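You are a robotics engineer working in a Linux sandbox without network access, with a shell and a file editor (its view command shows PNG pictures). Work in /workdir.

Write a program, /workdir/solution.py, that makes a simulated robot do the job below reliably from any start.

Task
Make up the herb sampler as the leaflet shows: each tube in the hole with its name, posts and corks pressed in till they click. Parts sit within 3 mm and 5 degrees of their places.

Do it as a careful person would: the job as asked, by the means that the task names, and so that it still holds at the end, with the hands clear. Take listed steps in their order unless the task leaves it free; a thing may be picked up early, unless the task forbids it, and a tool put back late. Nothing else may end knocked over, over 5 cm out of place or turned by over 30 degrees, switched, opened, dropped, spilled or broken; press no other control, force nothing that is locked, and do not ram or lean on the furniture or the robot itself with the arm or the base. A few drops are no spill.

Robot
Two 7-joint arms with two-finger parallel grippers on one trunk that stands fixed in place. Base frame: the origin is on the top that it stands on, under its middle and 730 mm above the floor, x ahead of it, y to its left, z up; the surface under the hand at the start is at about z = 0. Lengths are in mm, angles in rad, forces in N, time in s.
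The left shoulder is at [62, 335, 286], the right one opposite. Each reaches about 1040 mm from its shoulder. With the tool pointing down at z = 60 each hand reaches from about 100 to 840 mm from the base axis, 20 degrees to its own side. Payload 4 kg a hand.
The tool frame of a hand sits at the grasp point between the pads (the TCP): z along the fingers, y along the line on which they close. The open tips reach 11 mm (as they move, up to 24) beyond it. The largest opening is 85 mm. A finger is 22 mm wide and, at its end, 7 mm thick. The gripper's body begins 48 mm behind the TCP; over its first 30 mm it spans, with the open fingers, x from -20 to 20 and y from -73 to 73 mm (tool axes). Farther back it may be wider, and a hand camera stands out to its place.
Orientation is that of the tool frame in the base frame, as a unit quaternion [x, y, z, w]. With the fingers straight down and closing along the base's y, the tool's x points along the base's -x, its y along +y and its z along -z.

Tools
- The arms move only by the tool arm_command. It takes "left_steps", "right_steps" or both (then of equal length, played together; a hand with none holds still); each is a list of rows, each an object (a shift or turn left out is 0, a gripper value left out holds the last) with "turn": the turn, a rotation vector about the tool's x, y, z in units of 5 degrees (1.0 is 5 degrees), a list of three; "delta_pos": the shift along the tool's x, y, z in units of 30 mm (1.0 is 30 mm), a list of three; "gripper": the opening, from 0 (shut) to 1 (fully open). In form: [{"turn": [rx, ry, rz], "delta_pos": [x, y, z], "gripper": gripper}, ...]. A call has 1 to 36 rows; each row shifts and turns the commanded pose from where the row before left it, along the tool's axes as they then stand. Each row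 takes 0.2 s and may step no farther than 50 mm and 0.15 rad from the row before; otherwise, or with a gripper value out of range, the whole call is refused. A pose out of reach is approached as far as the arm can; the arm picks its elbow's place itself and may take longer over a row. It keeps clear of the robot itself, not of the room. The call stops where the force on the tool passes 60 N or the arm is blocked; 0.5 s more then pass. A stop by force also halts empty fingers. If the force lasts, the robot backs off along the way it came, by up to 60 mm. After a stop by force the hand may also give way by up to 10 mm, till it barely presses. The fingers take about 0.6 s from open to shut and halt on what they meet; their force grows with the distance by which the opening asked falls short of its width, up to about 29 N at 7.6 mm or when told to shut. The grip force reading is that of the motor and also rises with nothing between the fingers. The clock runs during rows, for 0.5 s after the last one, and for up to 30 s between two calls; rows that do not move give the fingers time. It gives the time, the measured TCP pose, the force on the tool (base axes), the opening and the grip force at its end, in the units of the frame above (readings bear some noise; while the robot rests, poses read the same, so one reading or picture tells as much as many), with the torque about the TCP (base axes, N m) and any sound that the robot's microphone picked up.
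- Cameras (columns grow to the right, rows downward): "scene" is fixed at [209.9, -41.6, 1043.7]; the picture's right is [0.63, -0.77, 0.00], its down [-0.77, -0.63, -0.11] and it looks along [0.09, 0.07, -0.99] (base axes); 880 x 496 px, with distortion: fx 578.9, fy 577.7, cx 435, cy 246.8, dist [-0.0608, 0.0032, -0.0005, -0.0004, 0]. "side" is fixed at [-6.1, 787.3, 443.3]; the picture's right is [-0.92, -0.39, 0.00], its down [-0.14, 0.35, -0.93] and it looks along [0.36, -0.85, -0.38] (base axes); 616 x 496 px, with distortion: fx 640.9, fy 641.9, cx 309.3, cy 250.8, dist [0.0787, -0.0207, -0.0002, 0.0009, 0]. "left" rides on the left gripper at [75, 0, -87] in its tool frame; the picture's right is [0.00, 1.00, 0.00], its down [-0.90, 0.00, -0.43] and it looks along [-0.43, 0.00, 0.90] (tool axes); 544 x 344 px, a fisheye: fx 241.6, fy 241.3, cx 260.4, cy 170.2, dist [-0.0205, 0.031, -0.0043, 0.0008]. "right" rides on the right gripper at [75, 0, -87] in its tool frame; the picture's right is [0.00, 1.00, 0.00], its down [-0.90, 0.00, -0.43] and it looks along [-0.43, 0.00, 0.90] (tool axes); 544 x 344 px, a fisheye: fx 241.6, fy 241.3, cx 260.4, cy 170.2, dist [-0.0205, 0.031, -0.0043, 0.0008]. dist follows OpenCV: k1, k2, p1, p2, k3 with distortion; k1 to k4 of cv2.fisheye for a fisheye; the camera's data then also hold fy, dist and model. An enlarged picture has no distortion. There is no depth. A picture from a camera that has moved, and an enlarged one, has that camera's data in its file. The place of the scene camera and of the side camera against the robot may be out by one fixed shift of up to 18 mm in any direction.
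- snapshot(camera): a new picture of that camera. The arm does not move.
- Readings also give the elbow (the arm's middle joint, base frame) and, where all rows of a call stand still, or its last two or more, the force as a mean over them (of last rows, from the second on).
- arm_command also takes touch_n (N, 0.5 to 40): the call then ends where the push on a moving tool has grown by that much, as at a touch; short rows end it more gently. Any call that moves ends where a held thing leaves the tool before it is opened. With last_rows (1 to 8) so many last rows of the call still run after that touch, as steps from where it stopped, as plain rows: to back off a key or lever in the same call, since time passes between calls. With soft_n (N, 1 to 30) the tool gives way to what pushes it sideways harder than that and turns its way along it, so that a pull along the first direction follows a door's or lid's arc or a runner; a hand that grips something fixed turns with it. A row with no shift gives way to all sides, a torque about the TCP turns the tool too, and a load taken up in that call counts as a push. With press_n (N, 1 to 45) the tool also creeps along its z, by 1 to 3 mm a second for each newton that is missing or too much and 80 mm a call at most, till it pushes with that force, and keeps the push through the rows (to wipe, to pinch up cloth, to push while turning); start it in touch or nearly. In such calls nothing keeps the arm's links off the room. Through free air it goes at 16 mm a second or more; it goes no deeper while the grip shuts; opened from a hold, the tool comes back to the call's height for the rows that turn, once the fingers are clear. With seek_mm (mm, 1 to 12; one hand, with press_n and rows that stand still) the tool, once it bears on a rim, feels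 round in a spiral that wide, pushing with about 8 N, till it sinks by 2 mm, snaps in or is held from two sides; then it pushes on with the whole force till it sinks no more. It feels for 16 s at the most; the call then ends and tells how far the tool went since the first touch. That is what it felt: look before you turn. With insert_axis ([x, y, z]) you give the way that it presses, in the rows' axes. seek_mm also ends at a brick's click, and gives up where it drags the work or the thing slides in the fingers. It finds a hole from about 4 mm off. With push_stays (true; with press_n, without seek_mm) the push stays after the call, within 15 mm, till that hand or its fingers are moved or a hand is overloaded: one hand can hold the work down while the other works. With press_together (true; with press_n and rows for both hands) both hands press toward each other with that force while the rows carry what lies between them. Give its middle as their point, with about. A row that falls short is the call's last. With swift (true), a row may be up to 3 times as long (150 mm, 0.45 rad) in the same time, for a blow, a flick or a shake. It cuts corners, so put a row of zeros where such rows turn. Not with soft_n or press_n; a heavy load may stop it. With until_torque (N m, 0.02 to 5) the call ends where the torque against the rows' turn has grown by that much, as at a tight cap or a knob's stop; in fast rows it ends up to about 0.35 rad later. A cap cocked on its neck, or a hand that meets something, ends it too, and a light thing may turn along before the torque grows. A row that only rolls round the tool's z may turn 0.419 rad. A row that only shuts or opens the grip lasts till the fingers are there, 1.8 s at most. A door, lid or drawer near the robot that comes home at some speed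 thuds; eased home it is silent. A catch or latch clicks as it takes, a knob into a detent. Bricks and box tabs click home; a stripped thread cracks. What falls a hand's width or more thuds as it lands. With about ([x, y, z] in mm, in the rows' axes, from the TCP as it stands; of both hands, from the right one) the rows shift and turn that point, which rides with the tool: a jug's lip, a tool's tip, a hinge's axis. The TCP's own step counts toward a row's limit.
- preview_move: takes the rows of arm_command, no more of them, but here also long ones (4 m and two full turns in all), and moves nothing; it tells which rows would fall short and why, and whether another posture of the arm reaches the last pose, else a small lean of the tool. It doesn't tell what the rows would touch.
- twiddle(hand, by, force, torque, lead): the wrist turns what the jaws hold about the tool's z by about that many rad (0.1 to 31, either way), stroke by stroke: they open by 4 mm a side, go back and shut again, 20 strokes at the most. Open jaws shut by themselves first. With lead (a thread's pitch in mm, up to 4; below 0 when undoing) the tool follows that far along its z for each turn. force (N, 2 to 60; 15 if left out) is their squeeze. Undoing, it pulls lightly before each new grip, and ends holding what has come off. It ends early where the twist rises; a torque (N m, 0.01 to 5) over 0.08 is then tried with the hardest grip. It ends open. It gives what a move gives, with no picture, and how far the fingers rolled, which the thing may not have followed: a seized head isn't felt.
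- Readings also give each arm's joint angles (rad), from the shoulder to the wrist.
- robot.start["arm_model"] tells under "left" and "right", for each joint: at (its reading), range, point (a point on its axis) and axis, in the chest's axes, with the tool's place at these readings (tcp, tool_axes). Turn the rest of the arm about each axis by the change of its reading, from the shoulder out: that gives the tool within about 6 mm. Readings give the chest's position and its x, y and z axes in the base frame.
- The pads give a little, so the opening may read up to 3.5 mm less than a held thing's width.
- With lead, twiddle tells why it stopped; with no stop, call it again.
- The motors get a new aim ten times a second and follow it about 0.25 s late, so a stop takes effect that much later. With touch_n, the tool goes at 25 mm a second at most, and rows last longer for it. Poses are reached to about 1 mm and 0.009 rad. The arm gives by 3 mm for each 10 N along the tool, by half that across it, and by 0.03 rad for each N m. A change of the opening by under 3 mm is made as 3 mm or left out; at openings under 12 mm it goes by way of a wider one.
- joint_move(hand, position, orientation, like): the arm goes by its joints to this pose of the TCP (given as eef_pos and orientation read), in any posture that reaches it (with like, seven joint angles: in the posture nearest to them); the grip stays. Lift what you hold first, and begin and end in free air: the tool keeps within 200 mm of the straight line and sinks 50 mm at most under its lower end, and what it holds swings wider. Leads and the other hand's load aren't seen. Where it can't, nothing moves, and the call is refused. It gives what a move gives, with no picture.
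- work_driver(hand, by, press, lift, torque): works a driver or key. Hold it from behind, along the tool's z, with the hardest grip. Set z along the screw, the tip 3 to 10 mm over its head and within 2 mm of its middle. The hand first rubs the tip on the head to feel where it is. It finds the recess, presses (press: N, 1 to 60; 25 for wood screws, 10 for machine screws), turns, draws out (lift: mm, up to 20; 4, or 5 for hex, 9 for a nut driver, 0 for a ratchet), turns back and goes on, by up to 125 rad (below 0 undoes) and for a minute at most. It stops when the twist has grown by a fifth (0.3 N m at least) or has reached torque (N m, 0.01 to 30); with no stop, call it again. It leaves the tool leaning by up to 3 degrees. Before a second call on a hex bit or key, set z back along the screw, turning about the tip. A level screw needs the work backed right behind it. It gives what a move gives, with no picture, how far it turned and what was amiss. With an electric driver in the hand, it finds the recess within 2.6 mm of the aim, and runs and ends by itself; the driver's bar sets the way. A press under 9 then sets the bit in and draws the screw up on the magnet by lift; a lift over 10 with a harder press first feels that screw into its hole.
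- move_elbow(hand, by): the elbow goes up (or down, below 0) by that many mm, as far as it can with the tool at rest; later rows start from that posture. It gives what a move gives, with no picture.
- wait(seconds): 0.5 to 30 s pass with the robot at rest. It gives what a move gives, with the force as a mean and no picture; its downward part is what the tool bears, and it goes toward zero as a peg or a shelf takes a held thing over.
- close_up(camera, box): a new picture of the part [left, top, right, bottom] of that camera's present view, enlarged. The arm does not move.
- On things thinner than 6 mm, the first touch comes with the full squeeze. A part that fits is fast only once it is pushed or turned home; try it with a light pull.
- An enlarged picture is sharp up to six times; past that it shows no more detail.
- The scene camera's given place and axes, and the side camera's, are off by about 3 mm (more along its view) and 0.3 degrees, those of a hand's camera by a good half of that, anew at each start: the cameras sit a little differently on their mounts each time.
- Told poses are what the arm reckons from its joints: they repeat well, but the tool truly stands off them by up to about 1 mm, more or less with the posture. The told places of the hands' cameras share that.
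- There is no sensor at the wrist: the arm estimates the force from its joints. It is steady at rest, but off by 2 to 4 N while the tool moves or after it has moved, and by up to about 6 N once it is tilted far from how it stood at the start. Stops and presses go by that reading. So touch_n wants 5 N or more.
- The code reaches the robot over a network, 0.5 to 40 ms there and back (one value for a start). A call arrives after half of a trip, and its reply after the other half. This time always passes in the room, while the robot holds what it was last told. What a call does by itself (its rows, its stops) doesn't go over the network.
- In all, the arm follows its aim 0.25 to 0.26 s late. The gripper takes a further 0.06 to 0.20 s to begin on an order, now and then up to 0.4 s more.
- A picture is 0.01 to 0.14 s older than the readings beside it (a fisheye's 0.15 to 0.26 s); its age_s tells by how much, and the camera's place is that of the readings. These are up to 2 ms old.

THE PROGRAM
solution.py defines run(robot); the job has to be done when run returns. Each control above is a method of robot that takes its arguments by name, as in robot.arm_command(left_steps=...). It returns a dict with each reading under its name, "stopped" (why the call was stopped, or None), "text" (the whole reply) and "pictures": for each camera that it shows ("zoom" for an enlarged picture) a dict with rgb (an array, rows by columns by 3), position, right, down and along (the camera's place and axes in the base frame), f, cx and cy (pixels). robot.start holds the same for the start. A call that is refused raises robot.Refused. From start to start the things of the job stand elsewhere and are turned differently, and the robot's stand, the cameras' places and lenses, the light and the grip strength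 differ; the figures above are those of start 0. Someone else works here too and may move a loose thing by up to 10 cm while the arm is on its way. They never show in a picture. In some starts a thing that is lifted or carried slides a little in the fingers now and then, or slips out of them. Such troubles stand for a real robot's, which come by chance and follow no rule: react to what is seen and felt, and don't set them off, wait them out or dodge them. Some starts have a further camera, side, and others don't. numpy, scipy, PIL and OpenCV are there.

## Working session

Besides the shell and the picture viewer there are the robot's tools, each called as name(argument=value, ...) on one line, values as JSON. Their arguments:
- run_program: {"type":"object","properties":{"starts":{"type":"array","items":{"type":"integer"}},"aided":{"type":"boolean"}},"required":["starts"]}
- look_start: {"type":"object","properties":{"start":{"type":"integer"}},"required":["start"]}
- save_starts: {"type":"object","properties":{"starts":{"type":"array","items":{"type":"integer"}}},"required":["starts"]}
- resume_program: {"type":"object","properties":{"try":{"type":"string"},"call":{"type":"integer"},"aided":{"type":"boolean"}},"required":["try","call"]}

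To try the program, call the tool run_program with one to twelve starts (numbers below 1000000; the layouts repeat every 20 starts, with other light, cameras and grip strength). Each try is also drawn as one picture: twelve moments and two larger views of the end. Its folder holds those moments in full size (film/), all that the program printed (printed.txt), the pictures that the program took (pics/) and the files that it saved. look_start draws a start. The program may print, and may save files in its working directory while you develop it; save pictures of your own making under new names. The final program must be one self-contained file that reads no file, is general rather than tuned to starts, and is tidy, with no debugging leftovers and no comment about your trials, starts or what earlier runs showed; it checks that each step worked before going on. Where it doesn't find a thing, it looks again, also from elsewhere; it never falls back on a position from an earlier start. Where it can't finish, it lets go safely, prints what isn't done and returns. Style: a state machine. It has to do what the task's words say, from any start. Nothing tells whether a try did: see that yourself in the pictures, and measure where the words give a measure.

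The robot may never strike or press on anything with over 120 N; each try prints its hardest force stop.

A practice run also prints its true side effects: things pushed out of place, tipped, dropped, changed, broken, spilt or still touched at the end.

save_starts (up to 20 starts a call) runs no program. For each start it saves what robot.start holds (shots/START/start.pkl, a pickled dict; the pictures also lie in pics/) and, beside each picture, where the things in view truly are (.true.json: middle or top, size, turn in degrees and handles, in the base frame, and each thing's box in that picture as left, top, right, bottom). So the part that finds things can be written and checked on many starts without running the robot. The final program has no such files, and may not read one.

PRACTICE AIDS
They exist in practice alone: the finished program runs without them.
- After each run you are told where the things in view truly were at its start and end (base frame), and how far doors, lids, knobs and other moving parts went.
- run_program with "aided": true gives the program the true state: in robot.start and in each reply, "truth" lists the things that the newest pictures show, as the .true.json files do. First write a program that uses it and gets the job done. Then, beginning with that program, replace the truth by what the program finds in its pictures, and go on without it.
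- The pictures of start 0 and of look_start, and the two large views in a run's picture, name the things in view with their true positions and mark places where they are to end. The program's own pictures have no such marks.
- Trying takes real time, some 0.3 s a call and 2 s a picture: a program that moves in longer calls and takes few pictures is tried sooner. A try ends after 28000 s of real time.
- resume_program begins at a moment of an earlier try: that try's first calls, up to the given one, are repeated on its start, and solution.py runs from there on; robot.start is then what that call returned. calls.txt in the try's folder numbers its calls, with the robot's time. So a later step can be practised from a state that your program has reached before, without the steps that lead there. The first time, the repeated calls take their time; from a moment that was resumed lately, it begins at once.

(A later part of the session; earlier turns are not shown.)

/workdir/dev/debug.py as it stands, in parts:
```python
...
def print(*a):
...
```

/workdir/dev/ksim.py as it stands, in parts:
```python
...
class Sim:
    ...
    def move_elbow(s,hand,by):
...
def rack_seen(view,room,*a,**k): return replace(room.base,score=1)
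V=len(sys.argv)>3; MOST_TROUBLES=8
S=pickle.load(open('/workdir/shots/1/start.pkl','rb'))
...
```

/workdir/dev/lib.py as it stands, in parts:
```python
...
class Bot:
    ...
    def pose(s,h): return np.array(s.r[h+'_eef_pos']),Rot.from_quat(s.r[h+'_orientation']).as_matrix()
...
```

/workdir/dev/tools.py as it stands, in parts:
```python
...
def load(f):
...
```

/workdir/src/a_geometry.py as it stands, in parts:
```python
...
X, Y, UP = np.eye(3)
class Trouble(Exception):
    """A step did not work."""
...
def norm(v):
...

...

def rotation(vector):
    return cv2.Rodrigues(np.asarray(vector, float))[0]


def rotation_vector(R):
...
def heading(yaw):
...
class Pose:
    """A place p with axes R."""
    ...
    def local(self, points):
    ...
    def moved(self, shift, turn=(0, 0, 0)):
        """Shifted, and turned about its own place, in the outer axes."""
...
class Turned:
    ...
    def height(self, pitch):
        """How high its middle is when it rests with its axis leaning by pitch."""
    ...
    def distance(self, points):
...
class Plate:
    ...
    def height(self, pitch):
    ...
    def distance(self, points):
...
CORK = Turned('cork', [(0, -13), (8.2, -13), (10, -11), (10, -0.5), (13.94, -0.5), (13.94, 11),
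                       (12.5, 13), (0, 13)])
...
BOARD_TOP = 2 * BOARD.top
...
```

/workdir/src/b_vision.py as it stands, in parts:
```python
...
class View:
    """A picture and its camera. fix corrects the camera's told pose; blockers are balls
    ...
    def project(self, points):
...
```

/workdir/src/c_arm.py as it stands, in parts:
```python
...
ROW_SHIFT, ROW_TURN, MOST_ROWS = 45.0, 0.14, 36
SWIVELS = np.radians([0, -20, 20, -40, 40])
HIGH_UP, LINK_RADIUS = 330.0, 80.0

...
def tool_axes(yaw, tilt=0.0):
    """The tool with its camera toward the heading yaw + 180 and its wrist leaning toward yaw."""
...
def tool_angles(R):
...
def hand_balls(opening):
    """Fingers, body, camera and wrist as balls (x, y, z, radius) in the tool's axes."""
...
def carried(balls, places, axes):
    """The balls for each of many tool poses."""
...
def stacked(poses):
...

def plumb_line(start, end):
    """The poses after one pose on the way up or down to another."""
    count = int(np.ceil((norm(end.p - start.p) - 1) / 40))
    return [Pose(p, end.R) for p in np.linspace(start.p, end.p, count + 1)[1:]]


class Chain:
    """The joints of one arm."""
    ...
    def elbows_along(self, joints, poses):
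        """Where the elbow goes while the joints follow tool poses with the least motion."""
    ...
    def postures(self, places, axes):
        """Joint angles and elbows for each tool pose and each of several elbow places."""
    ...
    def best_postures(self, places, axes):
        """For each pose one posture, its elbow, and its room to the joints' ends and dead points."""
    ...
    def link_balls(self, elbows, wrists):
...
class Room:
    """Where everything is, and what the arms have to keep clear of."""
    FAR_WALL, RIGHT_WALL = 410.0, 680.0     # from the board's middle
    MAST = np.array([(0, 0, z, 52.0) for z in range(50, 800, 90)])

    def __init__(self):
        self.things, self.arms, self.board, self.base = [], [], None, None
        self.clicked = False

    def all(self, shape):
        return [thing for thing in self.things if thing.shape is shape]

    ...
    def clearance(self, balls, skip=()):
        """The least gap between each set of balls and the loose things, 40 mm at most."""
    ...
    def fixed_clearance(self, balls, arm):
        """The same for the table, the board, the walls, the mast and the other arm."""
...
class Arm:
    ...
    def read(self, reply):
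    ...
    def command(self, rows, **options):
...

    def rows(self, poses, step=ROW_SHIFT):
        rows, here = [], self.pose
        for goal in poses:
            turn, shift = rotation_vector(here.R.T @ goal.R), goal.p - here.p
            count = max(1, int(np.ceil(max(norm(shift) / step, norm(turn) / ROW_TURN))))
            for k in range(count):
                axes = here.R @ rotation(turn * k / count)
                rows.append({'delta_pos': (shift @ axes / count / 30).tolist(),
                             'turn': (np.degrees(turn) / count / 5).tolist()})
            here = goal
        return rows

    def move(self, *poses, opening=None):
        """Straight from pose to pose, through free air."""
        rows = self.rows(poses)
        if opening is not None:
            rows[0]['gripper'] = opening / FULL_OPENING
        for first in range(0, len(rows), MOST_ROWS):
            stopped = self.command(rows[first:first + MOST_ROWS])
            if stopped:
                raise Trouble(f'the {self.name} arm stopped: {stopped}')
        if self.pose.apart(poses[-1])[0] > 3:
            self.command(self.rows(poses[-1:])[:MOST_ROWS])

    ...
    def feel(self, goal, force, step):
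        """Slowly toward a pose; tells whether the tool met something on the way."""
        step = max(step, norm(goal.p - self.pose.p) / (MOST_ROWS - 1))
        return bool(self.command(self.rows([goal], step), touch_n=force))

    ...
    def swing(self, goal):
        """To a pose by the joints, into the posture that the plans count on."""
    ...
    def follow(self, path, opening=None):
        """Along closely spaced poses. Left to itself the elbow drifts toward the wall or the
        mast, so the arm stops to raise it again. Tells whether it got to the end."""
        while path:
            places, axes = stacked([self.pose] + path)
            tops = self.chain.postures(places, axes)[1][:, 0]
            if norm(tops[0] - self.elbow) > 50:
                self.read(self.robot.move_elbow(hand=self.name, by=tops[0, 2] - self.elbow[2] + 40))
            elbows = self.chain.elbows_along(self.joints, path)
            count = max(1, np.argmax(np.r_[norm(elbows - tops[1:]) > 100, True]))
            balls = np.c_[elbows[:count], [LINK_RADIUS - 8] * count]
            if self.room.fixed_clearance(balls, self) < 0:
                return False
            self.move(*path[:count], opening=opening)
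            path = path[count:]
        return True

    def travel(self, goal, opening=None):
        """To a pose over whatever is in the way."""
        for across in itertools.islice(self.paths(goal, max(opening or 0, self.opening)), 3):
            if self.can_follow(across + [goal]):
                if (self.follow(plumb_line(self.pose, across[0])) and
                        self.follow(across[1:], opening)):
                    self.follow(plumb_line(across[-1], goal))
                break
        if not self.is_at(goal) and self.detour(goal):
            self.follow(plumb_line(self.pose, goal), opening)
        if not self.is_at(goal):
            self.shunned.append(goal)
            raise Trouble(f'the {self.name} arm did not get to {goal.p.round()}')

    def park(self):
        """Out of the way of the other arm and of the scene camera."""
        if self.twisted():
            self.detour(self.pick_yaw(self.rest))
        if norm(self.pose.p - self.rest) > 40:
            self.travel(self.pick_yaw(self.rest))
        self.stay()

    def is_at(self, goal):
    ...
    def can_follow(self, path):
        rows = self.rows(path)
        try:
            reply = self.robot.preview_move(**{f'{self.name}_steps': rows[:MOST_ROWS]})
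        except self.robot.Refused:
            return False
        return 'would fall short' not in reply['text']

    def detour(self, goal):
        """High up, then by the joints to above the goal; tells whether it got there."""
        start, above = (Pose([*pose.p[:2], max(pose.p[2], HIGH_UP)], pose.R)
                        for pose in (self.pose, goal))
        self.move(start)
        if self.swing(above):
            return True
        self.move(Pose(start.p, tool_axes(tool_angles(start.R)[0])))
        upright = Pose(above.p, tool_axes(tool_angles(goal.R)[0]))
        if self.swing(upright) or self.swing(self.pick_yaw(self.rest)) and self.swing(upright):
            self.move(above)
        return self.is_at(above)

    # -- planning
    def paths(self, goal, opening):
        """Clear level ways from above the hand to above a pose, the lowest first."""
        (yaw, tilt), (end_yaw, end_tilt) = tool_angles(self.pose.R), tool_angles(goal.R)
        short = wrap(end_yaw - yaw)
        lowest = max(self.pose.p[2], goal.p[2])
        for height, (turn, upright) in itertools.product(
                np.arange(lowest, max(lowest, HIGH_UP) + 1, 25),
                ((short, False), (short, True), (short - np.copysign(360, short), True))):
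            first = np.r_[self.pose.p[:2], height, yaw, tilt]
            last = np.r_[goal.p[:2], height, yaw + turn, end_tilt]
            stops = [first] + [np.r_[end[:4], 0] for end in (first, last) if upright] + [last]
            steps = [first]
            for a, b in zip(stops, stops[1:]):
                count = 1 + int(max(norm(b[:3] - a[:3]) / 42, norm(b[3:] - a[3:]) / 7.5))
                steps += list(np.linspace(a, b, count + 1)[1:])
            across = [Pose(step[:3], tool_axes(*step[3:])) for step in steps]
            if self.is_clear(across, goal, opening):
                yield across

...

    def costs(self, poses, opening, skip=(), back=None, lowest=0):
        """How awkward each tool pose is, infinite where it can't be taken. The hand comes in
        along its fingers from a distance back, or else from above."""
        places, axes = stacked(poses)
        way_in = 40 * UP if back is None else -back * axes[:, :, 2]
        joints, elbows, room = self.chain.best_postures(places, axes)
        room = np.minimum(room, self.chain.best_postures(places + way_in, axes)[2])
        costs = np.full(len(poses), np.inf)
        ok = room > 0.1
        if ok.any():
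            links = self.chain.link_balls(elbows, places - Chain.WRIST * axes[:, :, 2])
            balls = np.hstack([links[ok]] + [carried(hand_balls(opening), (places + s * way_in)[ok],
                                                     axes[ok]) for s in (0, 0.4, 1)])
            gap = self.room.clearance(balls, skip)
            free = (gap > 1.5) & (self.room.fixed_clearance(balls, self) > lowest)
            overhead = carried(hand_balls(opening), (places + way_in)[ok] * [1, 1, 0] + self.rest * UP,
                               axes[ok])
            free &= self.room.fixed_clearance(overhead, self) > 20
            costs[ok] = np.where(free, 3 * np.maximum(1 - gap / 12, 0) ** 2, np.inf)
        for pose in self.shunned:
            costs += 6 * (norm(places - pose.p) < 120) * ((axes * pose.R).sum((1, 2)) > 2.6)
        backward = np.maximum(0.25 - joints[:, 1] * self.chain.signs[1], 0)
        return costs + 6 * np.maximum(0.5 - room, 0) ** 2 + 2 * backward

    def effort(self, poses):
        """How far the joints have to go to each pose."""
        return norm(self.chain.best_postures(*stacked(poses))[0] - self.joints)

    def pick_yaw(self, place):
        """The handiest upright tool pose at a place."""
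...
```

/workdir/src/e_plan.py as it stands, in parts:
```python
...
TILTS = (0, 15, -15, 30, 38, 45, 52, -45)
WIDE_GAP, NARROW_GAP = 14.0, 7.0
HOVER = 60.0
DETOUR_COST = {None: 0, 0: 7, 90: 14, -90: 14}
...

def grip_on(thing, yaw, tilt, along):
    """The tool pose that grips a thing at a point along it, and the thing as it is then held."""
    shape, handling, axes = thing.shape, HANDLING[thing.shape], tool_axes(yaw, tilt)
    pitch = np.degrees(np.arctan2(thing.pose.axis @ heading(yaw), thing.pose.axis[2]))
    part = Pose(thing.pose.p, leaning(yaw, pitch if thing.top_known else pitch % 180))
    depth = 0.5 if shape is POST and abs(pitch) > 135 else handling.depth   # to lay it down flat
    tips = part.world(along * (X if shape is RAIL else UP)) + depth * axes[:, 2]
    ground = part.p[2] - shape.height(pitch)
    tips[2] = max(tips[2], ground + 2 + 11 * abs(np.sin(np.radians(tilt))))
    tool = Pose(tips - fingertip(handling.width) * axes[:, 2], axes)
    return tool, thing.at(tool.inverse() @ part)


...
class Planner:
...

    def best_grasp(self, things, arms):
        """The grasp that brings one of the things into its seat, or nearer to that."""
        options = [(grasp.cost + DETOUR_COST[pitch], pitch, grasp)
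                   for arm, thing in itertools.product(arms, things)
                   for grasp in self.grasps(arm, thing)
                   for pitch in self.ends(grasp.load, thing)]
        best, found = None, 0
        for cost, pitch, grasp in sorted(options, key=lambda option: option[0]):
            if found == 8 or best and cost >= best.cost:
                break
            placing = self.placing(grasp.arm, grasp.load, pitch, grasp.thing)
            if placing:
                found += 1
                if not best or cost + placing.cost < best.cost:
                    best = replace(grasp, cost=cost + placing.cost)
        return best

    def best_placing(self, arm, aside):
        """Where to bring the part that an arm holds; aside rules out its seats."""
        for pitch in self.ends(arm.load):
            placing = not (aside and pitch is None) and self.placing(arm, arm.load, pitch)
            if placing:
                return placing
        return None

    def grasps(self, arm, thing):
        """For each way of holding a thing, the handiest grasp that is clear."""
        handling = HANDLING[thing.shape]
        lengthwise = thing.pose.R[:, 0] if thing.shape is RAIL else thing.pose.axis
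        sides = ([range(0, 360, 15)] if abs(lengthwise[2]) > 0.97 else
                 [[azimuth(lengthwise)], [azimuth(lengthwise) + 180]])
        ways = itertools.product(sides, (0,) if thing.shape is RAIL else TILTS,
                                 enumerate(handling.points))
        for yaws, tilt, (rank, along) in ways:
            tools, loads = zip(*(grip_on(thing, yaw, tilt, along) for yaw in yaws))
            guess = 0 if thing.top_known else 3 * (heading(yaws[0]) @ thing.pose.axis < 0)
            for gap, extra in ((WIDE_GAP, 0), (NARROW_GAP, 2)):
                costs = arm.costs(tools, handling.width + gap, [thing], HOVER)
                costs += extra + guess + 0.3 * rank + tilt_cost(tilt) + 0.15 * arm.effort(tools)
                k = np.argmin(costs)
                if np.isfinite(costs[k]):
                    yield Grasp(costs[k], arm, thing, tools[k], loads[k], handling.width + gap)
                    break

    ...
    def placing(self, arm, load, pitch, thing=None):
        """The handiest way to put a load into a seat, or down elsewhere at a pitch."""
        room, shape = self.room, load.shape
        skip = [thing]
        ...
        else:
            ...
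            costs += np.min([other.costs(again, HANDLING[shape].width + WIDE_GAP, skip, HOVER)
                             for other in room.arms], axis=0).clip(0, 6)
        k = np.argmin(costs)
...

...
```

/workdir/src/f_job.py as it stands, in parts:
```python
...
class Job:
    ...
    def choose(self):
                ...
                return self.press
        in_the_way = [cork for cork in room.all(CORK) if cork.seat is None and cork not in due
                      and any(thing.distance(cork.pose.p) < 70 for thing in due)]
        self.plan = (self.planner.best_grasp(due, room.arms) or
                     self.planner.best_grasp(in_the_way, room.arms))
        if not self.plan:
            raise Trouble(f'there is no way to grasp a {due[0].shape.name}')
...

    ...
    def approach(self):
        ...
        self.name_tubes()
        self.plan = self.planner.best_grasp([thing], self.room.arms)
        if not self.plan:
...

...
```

run_program(starts=[1])

```text
start 1: the program ran to its end; ended at 16 s after 13 calls; force stops 0; side effects: none; picture: runs/030_start1/film.png
truly, at the start (base frame, mm): rack rail middle [390.0, -10.0, 16.0], turned -90.0 degrees; mint tube middle [330.0, 190.0, 68.0], turned -120.0 degrees; camomile tube middle [260.0, 310.0, 68.0], turned -105.0 degrees; hibiscus tube middle [330.0, 250.0, 68.0], turned -90.0 degrees; lavender tube middle [260.0, 250.0, 68.0], turned -75.0 degrees; marigold tube middle [260.0, 190.0, 68.0], turned -60.0 degrees; rack post middle [438.0, -151.0, 19.0], turned 106.0 degrees; rack post middle [315.0, -296.0, 19.0], turned 116.0 degrees; cork stopper middle [370.0, -237.0, 23.0], turned 92.0 degrees; cork stopper middle [362.0, -328.0, 23.0], turned -114.0 degrees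; cork stopper middle [433.0, -286.0, 23.0], turned 21.0 degrees; cork stopper middle [320.0, -210.0, 23.0], turned -90.0 degrees; cork stopper middle [461.0, -345.0, 13.0], turned 89.0 degrees; rack base middle [270.0, -10.0, 21.0], turned -90.0 degrees; sampler board middle [330.0, -10.0, 19.0], turned -90.0 degrees; herb sampler leaflet middle [615.0, 34.0, 133.0], turned -92.0 degrees
truly, at the end (base frame, mm): rack rail middle [390.0, -10.0, 16.0], turned -90.0 degrees; mint tube middle [330.0, 190.0, 68.0], turned -120.0 degrees; camomile tube middle [260.0, 310.0, 68.0], turned -105.0 degrees; hibiscus tube middle [330.0, 250.0, 68.0], turned -90.0 degrees; lavender tube middle [260.0, 250.0, 68.0], turned -75.0 degrees; marigold tube middle [260.0, 190.0, 68.0], turned -60.0 degrees; rack post middle [438.0, -151.0, 19.0], turned 106.0 degrees; rack post middle [315.0, -296.0, 19.0], turned 116.0 degrees; cork stopper middle [370.0, -237.0, 23.0], turned 92.0 degrees; cork stopper middle [362.0, -328.0, 23.0], turned -114.0 degrees; cork stopper middle [433.0, -286.0, 23.0], turned 21.0 degrees; cork stopper middle [320.0, -210.0, 23.0], turned -90.0 degrees; cork stopper middle [461.0, -345.0, 13.0], turned 89.0 degrees; herb sampler leaflet middle [615.0, 34.0, 133.0], turned -92.0 degrees; sampler board middle [330.0, -10.0, 19.0], turned -90.0 degrees; rack base middle [270.0, -10.0, 21.0], turned -90.0 degrees
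hand to mast z330 12 every row is in reach
hand to mast z500 14 every row is in reach
wrist to mast 14 left hand would fall short: row 14 (row 14: the arm would meet the robot's body; short by 11.0 mm and 0.0 rad; no clear posture reaches the last pose from here; it does with the tool turned by [0.192, 0.0, 0.192] rad about the base axes)
cross 21 every row is in reach
cross2 22 left hand would fall short: row 17, 18, 19, 20, 21, 22 (row 17: the arm would meet the other arm; short by 4.0 mm and 0.0 rad; another posture of the arm reaches the last pose)
```

```bash
cd /workdir && ls runs/029_start111/film | head -20; python3 - <<'E'
import cv2,numpy as np
a=cv2.imread('shots/1/pics/000_scene.png'); b=cv2.imread('shots/3/pics/000_side.png')
cv2.imwrite('pics/a.png',np.hstack([a,b]))
E
```

```text
00_0s.png
01_31s.png
02_69s.png
03_93s.png
04_124s.png
05_161s.png
06_194s.png
07_243s.png
08_308s.png
09_363s.png
10_419s.png
11_476s.png
```

View /workdir/pics/a.png

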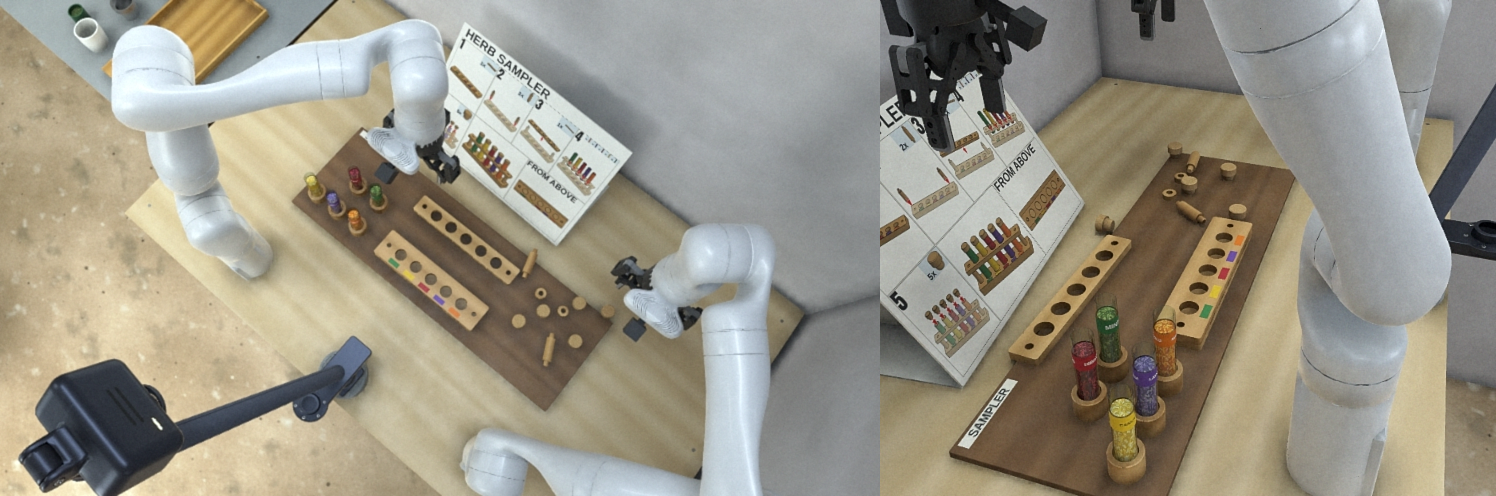

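```bash
cd /workdir && cat > dev/t17.py <<'E'
exec(open('/workdir/dev/dv.py').read())
from scipy.optimize import least_squares
sc=View(load('shots/1/pics/000_scene.png')); sd=View(load('shots/3/pics/000_side.png'))
def hit(v,u):
    return least_squares(lambda x:v.project(np.array([x[0],0,x[1]]))-u,[0,300]).x
for u in((560,210),(614,95),(570,240)): print('side',u,hit(sd,np.array(u)))
def atz(v,u,z): return least_squares(lambda x:v.project(np.array([x[0],x[1],z]))-u,[0,0]).x
for u in((345,372),(315,405),(185,432),(110,425),(55,460)): print('scene',u,[ (z,atz(sc,np.array(u),z).round()) for z in(0,200,400,600,700,800)])
E
python3 dev/t17.py
```

```text
side (560, 210) [-24.13 147.83]
side (614, 95) [-46.56 307.37]
side (570, 240) [-45.89 104.88]
scene (345, 372) [(0, array([ 2., 14.])), (200, array([  9., -17.])), (400, array([ 16., -47.])), (600, array([ 23., -77.])), (700, array([ 27., -93.])), (800, array([  30., -108.]))]
scene (315, 405) [(0, array([-91.,  16.])), (200, array([-70., -15.])), (400, array([-49., -45.])), (600, array([-29., -76.])), (700, array([-19., -91.])), (800, array([  -8., -107.]))]
scene (185, 432) [(0, array([-309.,  188.])), (200, array([-257.,  132.])), (400, array([-204.,   76.])), (600, array([-152.,   21.])), (700, array([-126.,   -7.])), (800, array([-100.,  -35.]))]
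scene (110, 425) [(0, array([-405.,  321.])), (200, array([-339.,  246.])), (400, array([-272.,  171.])), (600, array([-206.,   96.])), (700, array([-173.,   58.])), (800, array([-139.,   21.]))]
scene (55, 460) [(0, array([-533.,  359.])), (200, array([-448.,  278.])), (400, array([-363.,  198.])), (600, array([-278.,  117.])), (700, array([-235.,   77.])), (800, array([-193.,   36.]))]
```

```bash
cd /workdir && python3 - <<'E'
import re
p='src/c_arm.py'; s=open(p).read()
def rep(a,b):
    global s
    assert s.count(a)==1,a
    s=s.replace(a,b)
rep("MAST = np.array([(0, 0, z, 52.0) for z in range(50, 800, 90)])",
    "MAST = np.array([(-0.19 * z, 0, z, 35 if z < 750 else 90) for z in range(50, 850, 90)])")
rep('''    def rows(self, poses, step=ROW_SHIFT):
        rows, here = [], self.pose
        for goal in poses:
            turn, shift = rotation_vector(here.R.T @ goal.R), goal.p - here.p
            count = max(1, int(np.ceil(max(norm(shift) / step, norm(turn) / ROW_TURN))))
            for k in range(count):
                axes = here.R @ rotation(turn * k / count)
                rows.append({'delta_pos': (shift @ axes / count / 30).tolist(),
                             'turn': (np.degrees(turn) / count / 5).tolist()})
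            here = goal
        return rows

    def move(self, *poses, opening=None):
        """Straight from pose to pose, through free air."""
        rows = self.rows(poses)
''','''    def rows(self, path):
        return [{'delta_pos': (here.local(there.p) / 30).tolist(),
                 'turn': (np.degrees(rotation_vector(here.R.T @ there.R)) / 5).tolist()}
                for here, there in zip([self.pose] + path, path)]

    def elbow_fits(self, elbows):
        return self.room.fixed_clearance(np.c_[elbows, [ELBOW_RADIUS] * len(elbows)][:, None],
                                         self) > 0

    def checked_rows(self, poses, step):
        """The rows through poses, unless they lead down and bring the elbow to a wall."""
        path = in_steps([self.pose, *poses], step)
        if path[-1].p[2] < self.pose.p[2] - 5 and not self.elbow_fits(
                self.chain.elbows_along(self.joints, path)).all():
            self.shunned.append(path[-1])
            raise Trouble(f'there is no room for the {self.name} elbow')
        return self.rows(path)

    def move(self, *poses, opening=None):
        """Straight from pose to pose, through free air."""
        rows = self.checked_rows(poses, ROW_SHIFT)
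''')
rep("self.command(self.rows(poses[-1:])[:MOST_ROWS])","self.command(self.rows(in_steps([self.pose, poses[-1]]))[:MOST_ROWS])")
rep("self.command(self.rows([goal], step), touch_n=force)","self.command(self.checked_rows([goal], step), touch_n=force)")
rep("rows = self.rows(path)\n        try:","rows = self.rows(in_steps([self.pose] + path))\n        try:")
rep('''def plumb_line(start, end):''','''def in_steps(poses, step=ROW_SHIFT):
    """The way on from the first pose through the others, in steps that one row can take."""
    path = []
    for here, there in zip(poses, poses[1:]):
        turn, shift = rotation_vector(there.R @ here.R.T), there.p - here.p
        count = max(1, int(np.ceil(max(norm(shift) / step, norm(turn) / ROW_TURN))))
        path += [here.moved(share * shift, share * turn) for share in np.arange(1, count + 1) / count]
    return path


def plumb_line(start, end):''')
rep("HIGH_UP, LINK_RADIUS = 330.0, 80.0","HIGH_UP, LINK_RADIUS, ELBOW_RADIUS = 330.0, 80.0, 72.0")
rep('''        """Along closely spaced poses. Left to itself the elbow drifts toward the wall or the
        mast, so the arm stops to raise it again. Tells whether it got to the end."""
        while path:
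            places, axes = stacked([self.pose] + path)
            tops = self.chain.postures(places, axes)[1][:, 0]
            if norm(tops[0] - self.elbow) > 50:
                self.read(self.robot.move_elbow(hand=self.name, by=tops[0, 2] - self.elbow[2] + 40))
            elbows = self.chain.elbows_along(self.joints, path)
            count = max(1, np.argmax(np.r_[norm(elbows - tops[1:]) > 100, True]))
            balls = np.c_[elbows[:count], [LINK_RADIUS - 8] * count]
            if self.room.fixed_clearance(balls, self) < 0:
                return False
''','''        """Along closely spaced poses. Left to itself the elbow drifts aside, so the arm stops
        to raise it again. Tells whether it got to the end."""
        while path:
            places, axes = stacked([self.pose] + path)
            tops = self.chain.postures(places, axes)[1][:, 0]
            if norm(tops[0] - self.elbow) > 50:
                self.read(self.robot.move_elbow(hand=self.name, by=tops[0, 2] - self.elbow[2] + 40))
            elbows = self.chain.elbows_along(self.joints, path)
            fits = self.elbow_fits(elbows)
            if not fits[0]:
                return False
            count = max(1, np.argmin(np.r_[fits & (norm(elbows - tops[1:]) < 100), False]))
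''')
open(p,'w').write(s)
E
(python3 dev/ksim.py 0 10 > /tmp/k0.txt 2>&1 & python3 dev/ksim.py 10 20 > /tmp/k1.txt 2>&1; wait); cat /tmp/k0.txt /tmp/k1.txt | cut -c1-170 | uniq -c
```

```text
      1 approach: the right arm did not get to [204. 158. 102.]
      1 set_down: there is no room for the left elbow
      1 == 0 troubles 2 aside 4 jm 7 t 530 cpu 34 maxcost 17 worst -8 right [204. 158. 140.] [-180.   52.] [ -1. -33. 577.]
      1 set_down: there is no room for the left elbow
      1 == 1 troubles 1 aside 4 jm 8 t 569 cpu 37 maxcost 17 worst -6 right [258. 307. 330.] [ 60. -15.] [167. -71. 600.]
      1 approach: the right arm did not get to [ 401. -387.   69.]
      1 == 2 troubles 1 aside 4 jm 4 t 475 cpu 31 maxcost 17 worst 9 left [ 210. -160.   79.] [ -0. -45.] [  9.  14. 559.]
      1 insert: there is no room for the right elbow
      1 == 3 troubles 1 aside 2 jm 2 t 413 cpu 24 maxcost 14 worst 8 right [258. 287. 330.] [ 60. -15.] [143. -87. 619.]
      1 == 4 troubles 0 aside 2 jm 3 t 473 cpu 34 maxcost 17 worst 2 right [258. 297. 330.] [ 60. -15.] [145. -77. 611.]
      1 == 5 troubles 0 aside 6 jm 6 t 608 cpu 45 maxcost 18 worst -17 left [ 330. -194.  330.] [-179.   38.] [100. 107. 641.]
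      1 == 6 troubles 0 aside 3 jm 2 t 457 cpu 32 maxcost 17 worst 9 left [ 210. -160.   79.] [-180.   45.] [  9.  14. 559.]
      1 == 7 troubles 0 aside 3 jm 1 t 481 cpu 36 maxcost 17 worst 24 right [260. 240. 300.] [-150.    0.] [161. -58. 590.]
      1 set_down: there is no room for the left elbow
      1 == 8 troubles 1 aside 6 jm 7 t 600 cpu 38 maxcost 21 worst -14 right [211. 347. 330.] [-255.  -15.] [143. -25. 564.]
      1 approach: the left arm did not get to [ 390. -166.   85.]
      1 == 9 troubles 1 aside 3 jm 3 t 471 cpu 33 maxcost 17 worst -32 left [ 389. -167.  335.] [-132.   37.] [123. -29. 497.]
      1 == 10 troubles 0 aside 3 jm 3 t 514 cpu 30 maxcost 17 worst 5 right [258. 297. 330.] [ 60. -15.] [139. -76. 612.]
      1 grasp: there is no room for the right elbow
      7 choose: there is no way to grasp a post
      1 Not done: 1 of 2 posts not in place.
      1 Not done: 1 of 1 rails not in place.
      1 Not done: 5 of 5 tubes not in place.
      1 Not done: 5 of 5 corks not in place.
      1 == 11 troubles 8 aside 1 jm 3 t 131 cpu 10 maxcost 15 worst 28 right [ 264. -388.   55.] [-114.   52.] [ 109. -652.  552.]
      1 grasp: there is no room for the right elbow
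      1 approach: the left arm did not get to [ 220. -308.   79.]
      1 approach: the left arm did not get to [ 320. -260.  106.]
      1 == 12 troubles 3 aside 3 jm 5 t 543 cpu 33 maxcost 17 worst -29 left [258.  46. 330.] [ 45. -38.] [-133.   93.  575.]
      1 Not done: 1 of 2 posts not in place.
      1 Not done: 1 of 1 rails not in place.
      1 Not done: 5 of 5 tubes not in place.
      1 Not done: 5 of 5 corks not in place.
      1 == 13 troubles 0 aside 74 jm 1 t 1355 cpu 120 maxcost 17 worst 17 left [ 241. -185.   60.] [-30. -45.] [ 10.  27. 574.]
      1 approach: the right arm did not get to [360. -21.  85.]
      1 approach: the right arm did not get to [336. -78. 102.]
      1 == 14 troubles 2 aside 1 jm 8 t 481 cpu 33 maxcost 17 worst -7 left [ 317. -105.  329.] [-117.   38.] [ 77.  -1. 545.]
      1 == 15 troubles 0 aside 2 jm 2 t 460 cpu 36 maxcost 17 worst 8 right [258. 287. 330.] [ 60. -15.] [143. -87. 619.]
      1 carry: the right arm did not get to [220.  88. 221.]
      1 approach: the left arm did not get to [ 429. -134.   90.]
      1 == 16 troubles 2 aside 4 jm 6 t 571 cpu 35 maxcost 17 worst -62 right [208. 334. 318.] [-60.   4.] [133.  38. 476.]
      1 carry: the right arm did not get to [220.  88. 221.]
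      1 == 17 troubles 1 aside 1 jm 5 t 471 cpu 29 maxcost 17 worst -62 right [208. 334. 318.] [-60.   4.] [133.  38. 476.]
      1 insert: there is no room for the right elbow
      1 == 18 troubles 1 aside 1 jm 2 t 454 cpu 30 maxcost 17 worst 2 left [322. -43. 294.] [-137.   45.] [112.  95. 631.]
      1 == 19 troubles 0 aside 2 jm 3 t 463 cpu 28 maxcost 17 worst -4 left [ 190. -160.   79.] [ -0. -45.] [ -2.  15. 558.]
```

```bash
cd /workdir && python3 dev/ksim.py 11 12 v | head -12; timeout 40 python3 dev/ksim.py 13 14 v | head -12; python3 dev/ksim.py 16 17 v
```

```text
  grasp 6.1 right post [ 274. -364.   36.] [-114.   52.]
grasp: there is no room for the right elbow
  grasp 5.5 left post [ 292. -324.   37.] [66. 45.]
  grasp 14.6 right cork [ 466. -171.   32.] [-17.  15.]
choose: there is no way to grasp a post
choose: there is no way to grasp a post
choose: there is no way to grasp a post
choose: there is no way to grasp a post
choose: there is no way to grasp a post
choose: there is no way to grasp a post
choose: there is no way to grasp a post
Not done: 1 of 2 posts not in place.
  grasp 2.7 right post [ 302. -262.   38.] [-15.  38.]
  grasp 10.5 right post [ 338. -115.   38.] [33. 38.]
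  grasp 16.7 right post [220. -61.  67.] [90. 45.]
  grasp 2.6 left post [ 265. -231.   37.] [-210.   45.]
  grasp 0.1 right rail [340.  40.  34.] [-90.   0.]
  grasp 0.2 right tube [280. 240. 117.] [-45.   0.]
  grasp 0.3 right tube [282. 297. 117.] [-60.  15.]
  grasp 0.4 right tube [212. 238. 117.] [-45.  15.]
  grasp 0.4 right tube [213. 298. 117.] [-210.  -15.]
  grasp 1.2 right tube [213. 355. 116.] [-60.  30.]
carry: the right arm did not get to [220.  88. 221.]
  grasp 0.3 left cork [ 370. -206.   46.] [-150.    0.]
  grasp 0.5 left cork [ 220. -278.   45.] [-120.  -15.]
  grasp 0.6 left cork [ 341. -311.   45.] [-120.  -15.]
  grasp 8.2 right cork [ 424. -260.   32.] [-192.  -15.]
  grasp 0.4 right cork [360. 200.  46.] [15.  0.]
approach: the left arm did not get to [ 429. -134.   90.]
  grasp 14.6 right cork [ 414. -131.   32.] [-10.  15.]
  grasp 9.6 left cork [328. -66.  38.] [60. 38.]
  grasp 0.3 right cork [320.  40.  46.] [-75.   0.]
== 16 troubles 2 aside 4 jm 6 t 571 cpu 32 maxcost 17 worst -62 right [208. 334. 318.] [-60.   4.] [133.  38. 476.]
```

```bash
cd /workdir && python3 - <<'E'
p='src/c_arm.py'; s=open(p).read()
def rep(a,b):
    global s
    assert s.count(a)==1,a
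    s=s.replace(a,b)
a=s.index("    def costs(self, poses"); b=s.index("    def effort(self")
s=s[:a]+'''    def costs(self, poses, opening, skip=(), back=None, lowest=0):
        """How awkward each tool pose is, infinite where it can't be taken. The hand comes in
        along its fingers from a distance back, or else from above."""
        places, axes = stacked(poses)
        way_in = 50 * UP if back is None else -back * axes[:, :, 2]
        joints, elbows, room = self.chain.best_postures(places, axes)
        room = np.minimum(room, self.chain.best_postures(places + way_in, axes)[2])
        wrists, hand = places - Chain.WRIST * axes[:, :, 2], hand_balls(opening)
        costs = np.full(len(poses), np.inf)
        ok = room > 0.1
        if ok.any():
            links = self.chain.link_balls(elbows[ok], wrists[ok])
            balls = np.hstack([carried(hand, (places + share * way_in)[ok], axes[ok])
                               for share in (0, 0.4, 1)])
            overhead = carried(hand, (places + way_in)[ok] * [1, 1, 0] + self.rest * UP, axes[ok])
            gap = self.room.clearance(np.hstack([balls, links]), skip)
            berth = self.room.fixed_clearance(np.hstack([links, overhead]), self)
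            free = (gap > 1.5) & (berth > 25) & (self.room.fixed_clearance(balls, self) > lowest)
            costs[ok] = np.where(free, 3 * ramp(1 - gap / 12) + 10 * ramp(1 - berth / 100), np.inf)
        for pose in self.shunned:
            costs += 10 * (norm(places - pose.p) < 120) * (axes[:, :, 2] @ pose.axis > 0.93)
        across = -np.sign(self.rest[1]) * (0.4 * places + 0.6 * wrists)[:, 1]
        backward = np.maximum(0.25 - joints[:, 1] * self.chain.signs[1], 0)
        return costs + 15 * ramp(0.5 - room) + 1.2 * ramp(across / 100) + 4 * backward

'''+s[b:]
open(p,'w').write(s)
p='src/a_geometry.py'; s=open(p).read()
rep('''def rotation(vector):''','''def ramp(x):
    """A cost that sets in softly above zero."""
    return np.maximum(x, 0) ** 2


def rotation(vector):''')
open(p,'w').write(s)
p='src/e_plan.py'; s=open(p).read()
rep("def grip_on(thing, yaw, tilt, along):","def grip_on(thing, yaw, tilt, along, floor=0.0):")
rep("ground = part.p[2] - shape.height(pitch)\n    tips[2] = max(tips[2], ground + 2 + 11 * abs(np.sin(np.radians(tilt))))",
    "floor = max(floor, part.p[2] - shape.height(pitch) + 2)\n    tips[2] = max(tips[2], floor + 11 * abs(np.sin(np.radians(tilt))))")
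rep('''            tools, loads = zip(*(grip_on(thing, yaw, tilt, along) for yaw in yaws))
            guess = 0 if thing.top_known else 3 * (heading(yaws[0]) @ thing.pose.axis < 0)
            for gap, extra in ((WIDE_GAP, 0), (NARROW_GAP, 2)):
''','''            guess = 0 if thing.top_known else 3 * (heading(yaws[0]) @ thing.pose.axis < 0)
            for gap, floor, extra in FINGER_ROOM[:2 if tilt else 3]:
                tools, loads = zip(*(grip_on(thing, yaw, tilt, along, floor) for yaw in yaws))
''')
rep('''WIDE_GAP, NARROW_GAP = 14.0, 7.0
''','''WIDE_GAP = 14.0
# Ways to find room for the fingers: their gap beside the part, the least height of their tips
# (over the board's edge for a part that lies beside it), and the cost.
FINGER_ROOM = ((WIDE_GAP, 0, 0), (7, 0, 2), (WIDE_GAP, BOARD_TOP + 0.7, 6))
''')
rep("for other in room.arms], axis=0).clip(0, 6)","for other in room.arms], axis=0).clip(0, 20)")
open(p,'w').write(s)
E
cat > dev/ks.sh <<'E'
#!/bin/bash
cd /workdir; m=$(( ($1+$2)/2 )); python3 -u dev/ksim.py $1 $m > /tmp/k0.txt 2>&1 & python3 -u dev/ksim.py $m $2 > /tmp/k1.txt 2>&1; wait; cat /tmp/k0.txt /tmp/k1.txt | grep -v "Not done: [15] of [15] \(rail\|tube\|cork\)" | cut -c1-150 | uniq
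E
chmod +x dev/ks.sh; sed -i 's/MOST_TROUBLES=8/MOST_TROUBLES=8; MOST_ROUNDS=70/' dev/ksim.py; dev/ks.sh 0 20
```

```text
== 0 troubles 0 aside 3 jm 2 t 484 cpu 23 maxcost 19 worst 40 left [373. 422. 300.] [55.  0.] [ 85. 338. 706.]
== 1 troubles 0 aside 2 jm 3 t 493 cpu 23 maxcost 18 worst 17 left [ 397. -163.  295.] [-164.   38.] [136.  80. 615.]
== 2 troubles 0 aside 4 jm 2 t 503 cpu 20 maxcost 18 worst 40 left [373. 422. 300.] [55.  0.] [ 85. 338. 706.]
== 3 troubles 0 aside 2 jm 1 t 423 cpu 16 maxcost 14 worst 40 left [372. 423. 300.] [54.  0.] [ 85. 338. 706.]
approach: the right arm did not get to [336. -78. 102.]
== 4 troubles 1 aside 2 jm 4 t 519 cpu 24 maxcost 17 worst 40 left [373. 422. 300.] [55.  0.] [ 85. 338. 706.]
== 5 troubles 0 aside 6 jm 4 t 602 cpu 28 maxcost 19 worst -17 left [ 330. -194.  330.] [-179.   38.] [100. 107. 641.]
== 6 troubles 0 aside 3 jm 2 t 487 cpu 20 maxcost 18 worst 33 right [288. -83.  72.] [-195.  -52.] [ 403. -273.  523.]
== 7 troubles 0 aside 3 jm 2 t 500 cpu 21 maxcost 17 worst 40 left [373. 422. 300.] [55.  0.] [ 85. 338. 706.]
== 8 troubles 0 aside 4 jm 4 t 535 cpu 21 maxcost 37 worst 40 left [367. 423. 300.] [54.  0.] [ 80. 338. 706.]
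== 9 troubles 0 aside 3 jm 2 t 485 cpu 20 maxcost 18 worst 30 right [ 383. -447.   69.] [-150.  -45.] [ 392. -292.  541.]
approach: the right arm did not get to [336. -78. 102.]
== 10 troubles 1 aside 3 jm 4 t 499 cpu 25 maxcost 18 worst 40 left [373. 422. 300.] [55.  0.] [ 85. 338. 706.]
== 11 troubles 0 aside 3 jm 1 t 450 cpu 17 maxcost 23 worst 40 left [374. 420. 300.] [55.  0.] [ 86. 338. 706.]
== 12 troubles 0 aside 3 jm 2 t 518 cpu 20 maxcost 21 worst 40 left [374. 420. 300.] [55.  0.] [ 86. 338. 706.]
Not done: 1 of 2 posts not in place.
== 13 troubles 0 aside 34 jm 1 t 713 cpu 39 maxcost 19 worst 40 left [372. 423. 300.] [54.  0.] [ 85. 338. 706.]
approach: the right arm did not get to [336. -78. 102.]
== 14 troubles 1 aside 1 jm 4 t 459 cpu 20 maxcost 19 worst 40 left [373. 422. 300.] [55.  0.] [ 85. 338. 706.]
== 15 troubles 0 aside 2 jm 2 t 525 cpu 23 maxcost 19 worst 40 left [372. 423. 300.] [54.  0.] [ 85. 338. 706.]
== 16 troubles 0 aside 5 jm 4 t 539 cpu 20 maxcost 19 worst 27 right [286. -78. 102.] [ 0. 52.] [ 361. -178.  538.]
== 17 troubles 0 aside 2 jm 4 t 490 cpu 19 maxcost 19 worst 24 right [286. -78. 102.] [ 0. 52.] [ 343. -145.  536.]
== 18 troubles 0 aside 1 jm 2 t 484 cpu 19 maxcost 18 worst 31 left [327. -38. 300.] [-137.   38.] [109. 119. 646.]
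approach: the left arm did not get to [496. -78.  90.]
== 19 troubles 1 aside 2 jm 5 t 502 cpu 18 maxcost 19 worst 33 right [ 413. -364.   85.] [-106.   38.] [ 272. -471.  621.]
```

```bash
cd /workdir && python3 -u dev/ksim.py 13 14 v | head -8; python3 -u dev/ksim.py 4 5 v | head -5;  python3 -u dev/ksim.py 8 9 v;  python3 -u dev/ksim.py 19 20 v | head -20
```

```text
  grasp 6.7 right post [ 284. -323.   27.] [-1. 45.]
  grasp 18.5 right post [283. -41.  65.] [-45.  52.]
  grasp 2.9 left post [410. -14.  38.] [90. 38.]
  grasp 7.2 right cork [ 329. -162.   45.] [-150.  -15.]
  grasp 7.2 right cork [340. -50.  45.] [-180.  -15.]
  grasp 7.2 right cork [ 306. -115.   45.] [-165.  -15.]
  grasp 7.2 right cork [ 314. -149.   45.] [-165.  -15.]
  grasp 7.2 right cork [ 314. -149.   45.] [-165.  -15.]
  grasp 5.6 right post [ 385. -251.   38.] [58. 38.]
  grasp 6.7 left post [338. -71.  38.] [90. 38.]
approach: the right arm did not get to [336. -78. 102.]
  grasp 16.9 right post [278. 143.  67.] [-60.  45.]
  grasp 2.6 right post [ 490. -224.   28.] [90. 38.]
  grasp 6.8 left post [291.  46.  37.] [63. 45.]
  grasp 8.8 right post [ 247. -236.   37.] [-241.   45.]
  grasp 36.5 right post [237. -28.  67.] [-180.  -45.]
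  grasp 16.7 right post [ 339. -352.   28.] [60. 15.]
  grasp 2.9 right post [ 440. -313.   27.] [-90. -45.]
  grasp 1.5 right rail [340.  69.  34.] [-90.   0.]
  grasp 1.1 left tube [285. 353. 116.] [30. 30.]
  grasp 1.1 left tube [286. 292. 116.] [15. 30.]
  grasp 1.8 left tube [216. 290. 116.] [ 0. 30.]
  grasp 2.3 left tube [214. 414. 116.] [45. 30.]
  grasp 2.9 left tube [216. 352. 125.] [15. 30.]
  grasp 0.6 right cork [ 380. -263.   45.] [-210.  -15.]
  grasp 0.8 right cork [ 343. -138.   46.] [90.  0.]
  grasp 1.0 right cork [ 314. -217.   45.] [-165.  -15.]
  grasp 1.8 right cork [ 231. -130.   45.] [-135.  -15.]
  grasp 19.0 left cork [ 448. -112.   27.] [-180.   45.]
  grasp 10.2 left cork [360. 268.  37.] [90. 45.]
  grasp 0.9 left cork [365. 250.  45.] [-180.  -15.]
== 8 troubles 0 aside 4 jm 4 t 535 cpu 23 maxcost 37 worst 40 left [367. 423. 300.] [54.  0.] [ 80. 338. 706.]
  grasp 6.4 left post [ 323. -115.   37.] [53. 45.]
  grasp 6.8 right post [ 424. -328.   38.] [-106.   38.]
  grasp 19.0 right post [286. -74.  67.] [15. 45.]
  grasp 3.9 right post [ 259. -175.   37.] [-60.  45.]
  grasp 0.4 left rail [390.  40.  34.] [90.  0.]
  grasp 0.3 left tube [333. 239. 117.] [-195.  -15.]
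  grasp 0.4 left tube [333. 299. 117.] [-195.  -15.]
  grasp 1.2 left tube [263. 238. 117.] [-210.  -15.]
  grasp 1.6 left tube [266. 358. 125.] [-15.  30.]
  grasp 2.9 left tube [265. 297. 125.] [-30.  30.]
  grasp 0.5 right cork [ 428. -262.   45.] [-45.  15.]
  grasp 0.6 right cork [ 337. -184.   45.] [ 0. 15.]
  grasp 0.5 right cork [ 360. -292.   45.] [-165.  -15.]
  grasp 2.2 right cork [ 276. -316.   45.] [-180.  -15.]
approach: the left arm did not get to [496. -78.  90.]
  grasp 12.0 right cork [480. -79.  32.] [ 4. 15.]
  grasp 1.2 right cork [ 334. -179.   45.] [-165.  -15.]
== 19 troubles 1 aside 2 jm 5 t 502 cpu 20 maxcost 19 worst 33 right [ 413. -364.   85.] [-106.   38.] [ 272. -471.  621.]Traceback (most recent call last):
  File "/workdir/dev/ksim.py", line 101, in <module>
    J.run(); print('==',seed,'troubles',J.troubles,'aside',J.aside,'jm',R.jm,'t %.0f'%R.t,'cpu %.0f'%(time.time()-t0),'maxcost %.0f'%max(J.costs+[0]),'worst',*R.worst,flush=True)
    ~~~~~^^
  File "/workdir/src/f_job.py", line 38, in run
    state = state()
  File "/workdir/dev/ksim.py", line 89, in grasp
    if V: print('  grasp %.1f'%s.plan.cost,s.plan.arm.name,s.plan.thing.shape.name,s.plan.tool.p.round(),np.round(tool_angles(s.plan.tool.R)))
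          ~~~~~^^^^^^^^^^^^^^^^^^^^^^^^^^^^^^^^^^^^^^^^^^^^^^^^^^^^^^^^^^^^^^^^^^^^^^^^^^^^^^^^^^^^^^^^^^^^^^^^^^^^^^^^^^^^^^^^^^^^^^^^^^^^^^^
BrokenPipeError: [Errno 32] Broken pipe
Traceback (most recent call last):
  File "/workdir/dev/ksim.py", line 101, in <module>
    J.run(); print('==',seed,'troubles',J.troubles,'aside',J.aside,'jm',R.jm,'t %.0f'%R.t,'cpu %.0f'%(time.time()-t0),'maxcost %.0f'%max(J.costs+[0]),'worst',*R.worst,flush=True)
    ~~~~~^^
  File "/workdir/src/f_job.py", line 38, in run
    state = state()
  File "/workdir/dev/ksim.py", line 89, in grasp
    if V: print('  grasp %.1f'%s.plan.cost,s.plan.arm.name,s.plan.thing.shape.name,s.plan.tool.p.round(),np.round(tool_angles(s.plan.tool.R)))
          ~~~~~^^^^^^^^^^^^^^^^^^^^^^^^^^^^^^^^^^^^^^^^^^^^^^^^^^^^^^^^^^^^^^^^^^^^^^^^^^^^^^^^^^^^^^^^^^^^^^^^^^^^^^^^^^^^^^^^^^^^^^^^^^^^^^^
BrokenPipeError: [Errno 32] Broken pipe
```

```bash
cd /workdir && python3 - <<'E'
p='src/c_arm.py'; s=open(p).read()
def rep(a,b):
    global s
    assert s.count(a)==1,a
    s=s.replace(a,b)
a=s.index("    def travel(self"); b=s.index("    def park(self")
s=s[:a]+'''    def glide(self, goal, opening):
        """Up or down, level over whatever is in the way, and down; tells whether it got there."""
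        for across in itertools.islice(self.paths(goal, max(opening or 0, self.opening)), 4):
            if self.can_follow(across + [goal]):
                if (self.follow(plumb_line(self.pose, across[0])) and
                        self.follow(across[1:], opening)):
                    self.follow(plumb_line(across[-1], goal))
                break
        return self.is_at(goal)

    def travel(self, goal, opening=None):
        if not (self.glide(goal, opening) or self.detour(goal) and self.glide(goal, opening)):
            self.shunned.append(goal)
            raise Trouble(f'the {self.name} arm did not get to {goal.p.round()}')

'''+s[b:]
rep('''        upright = Pose(above.p, tool_axes(tool_angles(goal.R)[0]))
        if self.swing(upright) or self.swing(self.pick_yaw(self.rest)) and self.swing(upright):
            self.move(above)
        return self.is_at(above)
''','''        upright = Pose(above.p, tool_axes(tool_angles(goal.R)[0]))
        return self.swing(upright) or self.swing(self.pick_yaw(self.rest)) and self.swing(upright)
''')
rep('''        """Clear level ways from above the hand to above a pose, the lowest first."""''','''        """Clear level ways to above a pose, those that dip below the hand last."""''')
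rep('''        lowest = max(self.pose.p[2], goal.p[2])
''','''        level = max(self.pose.p[2], goal.p[2])
        heights = np.r_[level:max(level, HIGH_UP) + 1:25, level - 40:goal.p[2]:-40]
''')
rep('''                np.arange(lowest, max(lowest, HIGH_UP) + 1, 25),
                ((short, False),''','''                heights, ((short, False),''')
rep("def costs(self, poses, opening, skip=(), back=None, lowest=0):","def costs(self, poses, opening, skip=(), back=None, lowest=0, least_gap=1.5):")
rep("free = (gap > 1.5) & (berth > 25) & (self.room.fixed_clearance(balls, self) > lowest)","free = (gap > least_gap) & (berth > 25)\n            free &= self.room.fixed_clearance(balls, self) > lowest")
open(p,'w').write(s)
p='src/e_plan.py'; s=open(p).read()
rep("along, floor=0.0):","along, lift=2.0):")
rep("floor = max(floor, part.p[2] - shape.height(pitch) + 2)\n    tips[2] = max(tips[2], floor + 11","ground = part.p[2] - shape.height(pitch)\n    tips[2] = max(tips[2], ground + lift + 11")
rep("for gap, floor, extra in","for gap, lift, least_gap, extra in")
rep("along, floor) for yaw","along, lift) for yaw")
rep("[thing], HOVER)\n                costs +=","[thing], HOVER, 0, least_gap)\n                costs +=")
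rep('''# Ways to find room for the fingers: their gap beside the part, the least height of their tips
# (over the board's edge for a part that lies beside it), and the cost.
FINGER_ROOM = ((WIDE_GAP, 0, 0), (7, 0, 2), (WIDE_GAP, BOARD_TOP + 0.7, 6))
''','''# Ways to find room for the fingers: how much wider than the part they open, how high their tips
# stay over the ground (the last clears a ring or the board's edge), their least gap, the cost.
FINGER_ROOM = ((WIDE_GAP, 2, 1.5, 0), (7, 2, 1.5, 2), (WIDE_GAP, 10.7, 0, 4))
''')
open(p,'w').write(s)
p='src/f_job.py'; s=open(p).read()
rep('''        in_the_way = [cork for cork in room.all(CORK) if cork.seat is None and cork not in due
                      and any(thing.distance(cork.pose.p) < 70 for thing in due)]
        self.plan = (self.planner.best_grasp(due, room.arms) or
                     self.planner.best_grasp(in_the_way, room.arms))
''','''        self.plan = self.planner.best_grasp(due) or self.planner.clearing(due)
''')
rep("self.planner.best_grasp([thing], self.room.arms)","self.planner.best_grasp([thing])")
open(p,'w').write(s)
p='src/e_plan.py'; s=open(p).read()
rep("def best_grasp(self, things, arms):","def best_grasp(self, things):")
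rep("itertools.product(arms, things)","itertools.product(self.room.arms, things)")
rep('''    def best_placing(self''','''    def clearing(self, things):
        """The grasp that takes away the nearest cork that may be in the way of the things."""
        gaps = {cork: min(thing.distance(cork.pose.p) for thing in things)
                for cork in self.room.all(CORK) if cork.seat is None and cork not in things}
        grasps = (self.best_grasp([cork]) for cork in sorted(gaps, key=gaps.get) if gaps[cork] < 70)
        return next(filter(None, grasps), None)

    def best_placing(self''')
open(p,'w').write(s)
E
dev/ks.sh 0 40
```

```text
Still running in the background as job /tmp/bash_jobs.1000/2eb5f2a5708d (pid 5202).
```

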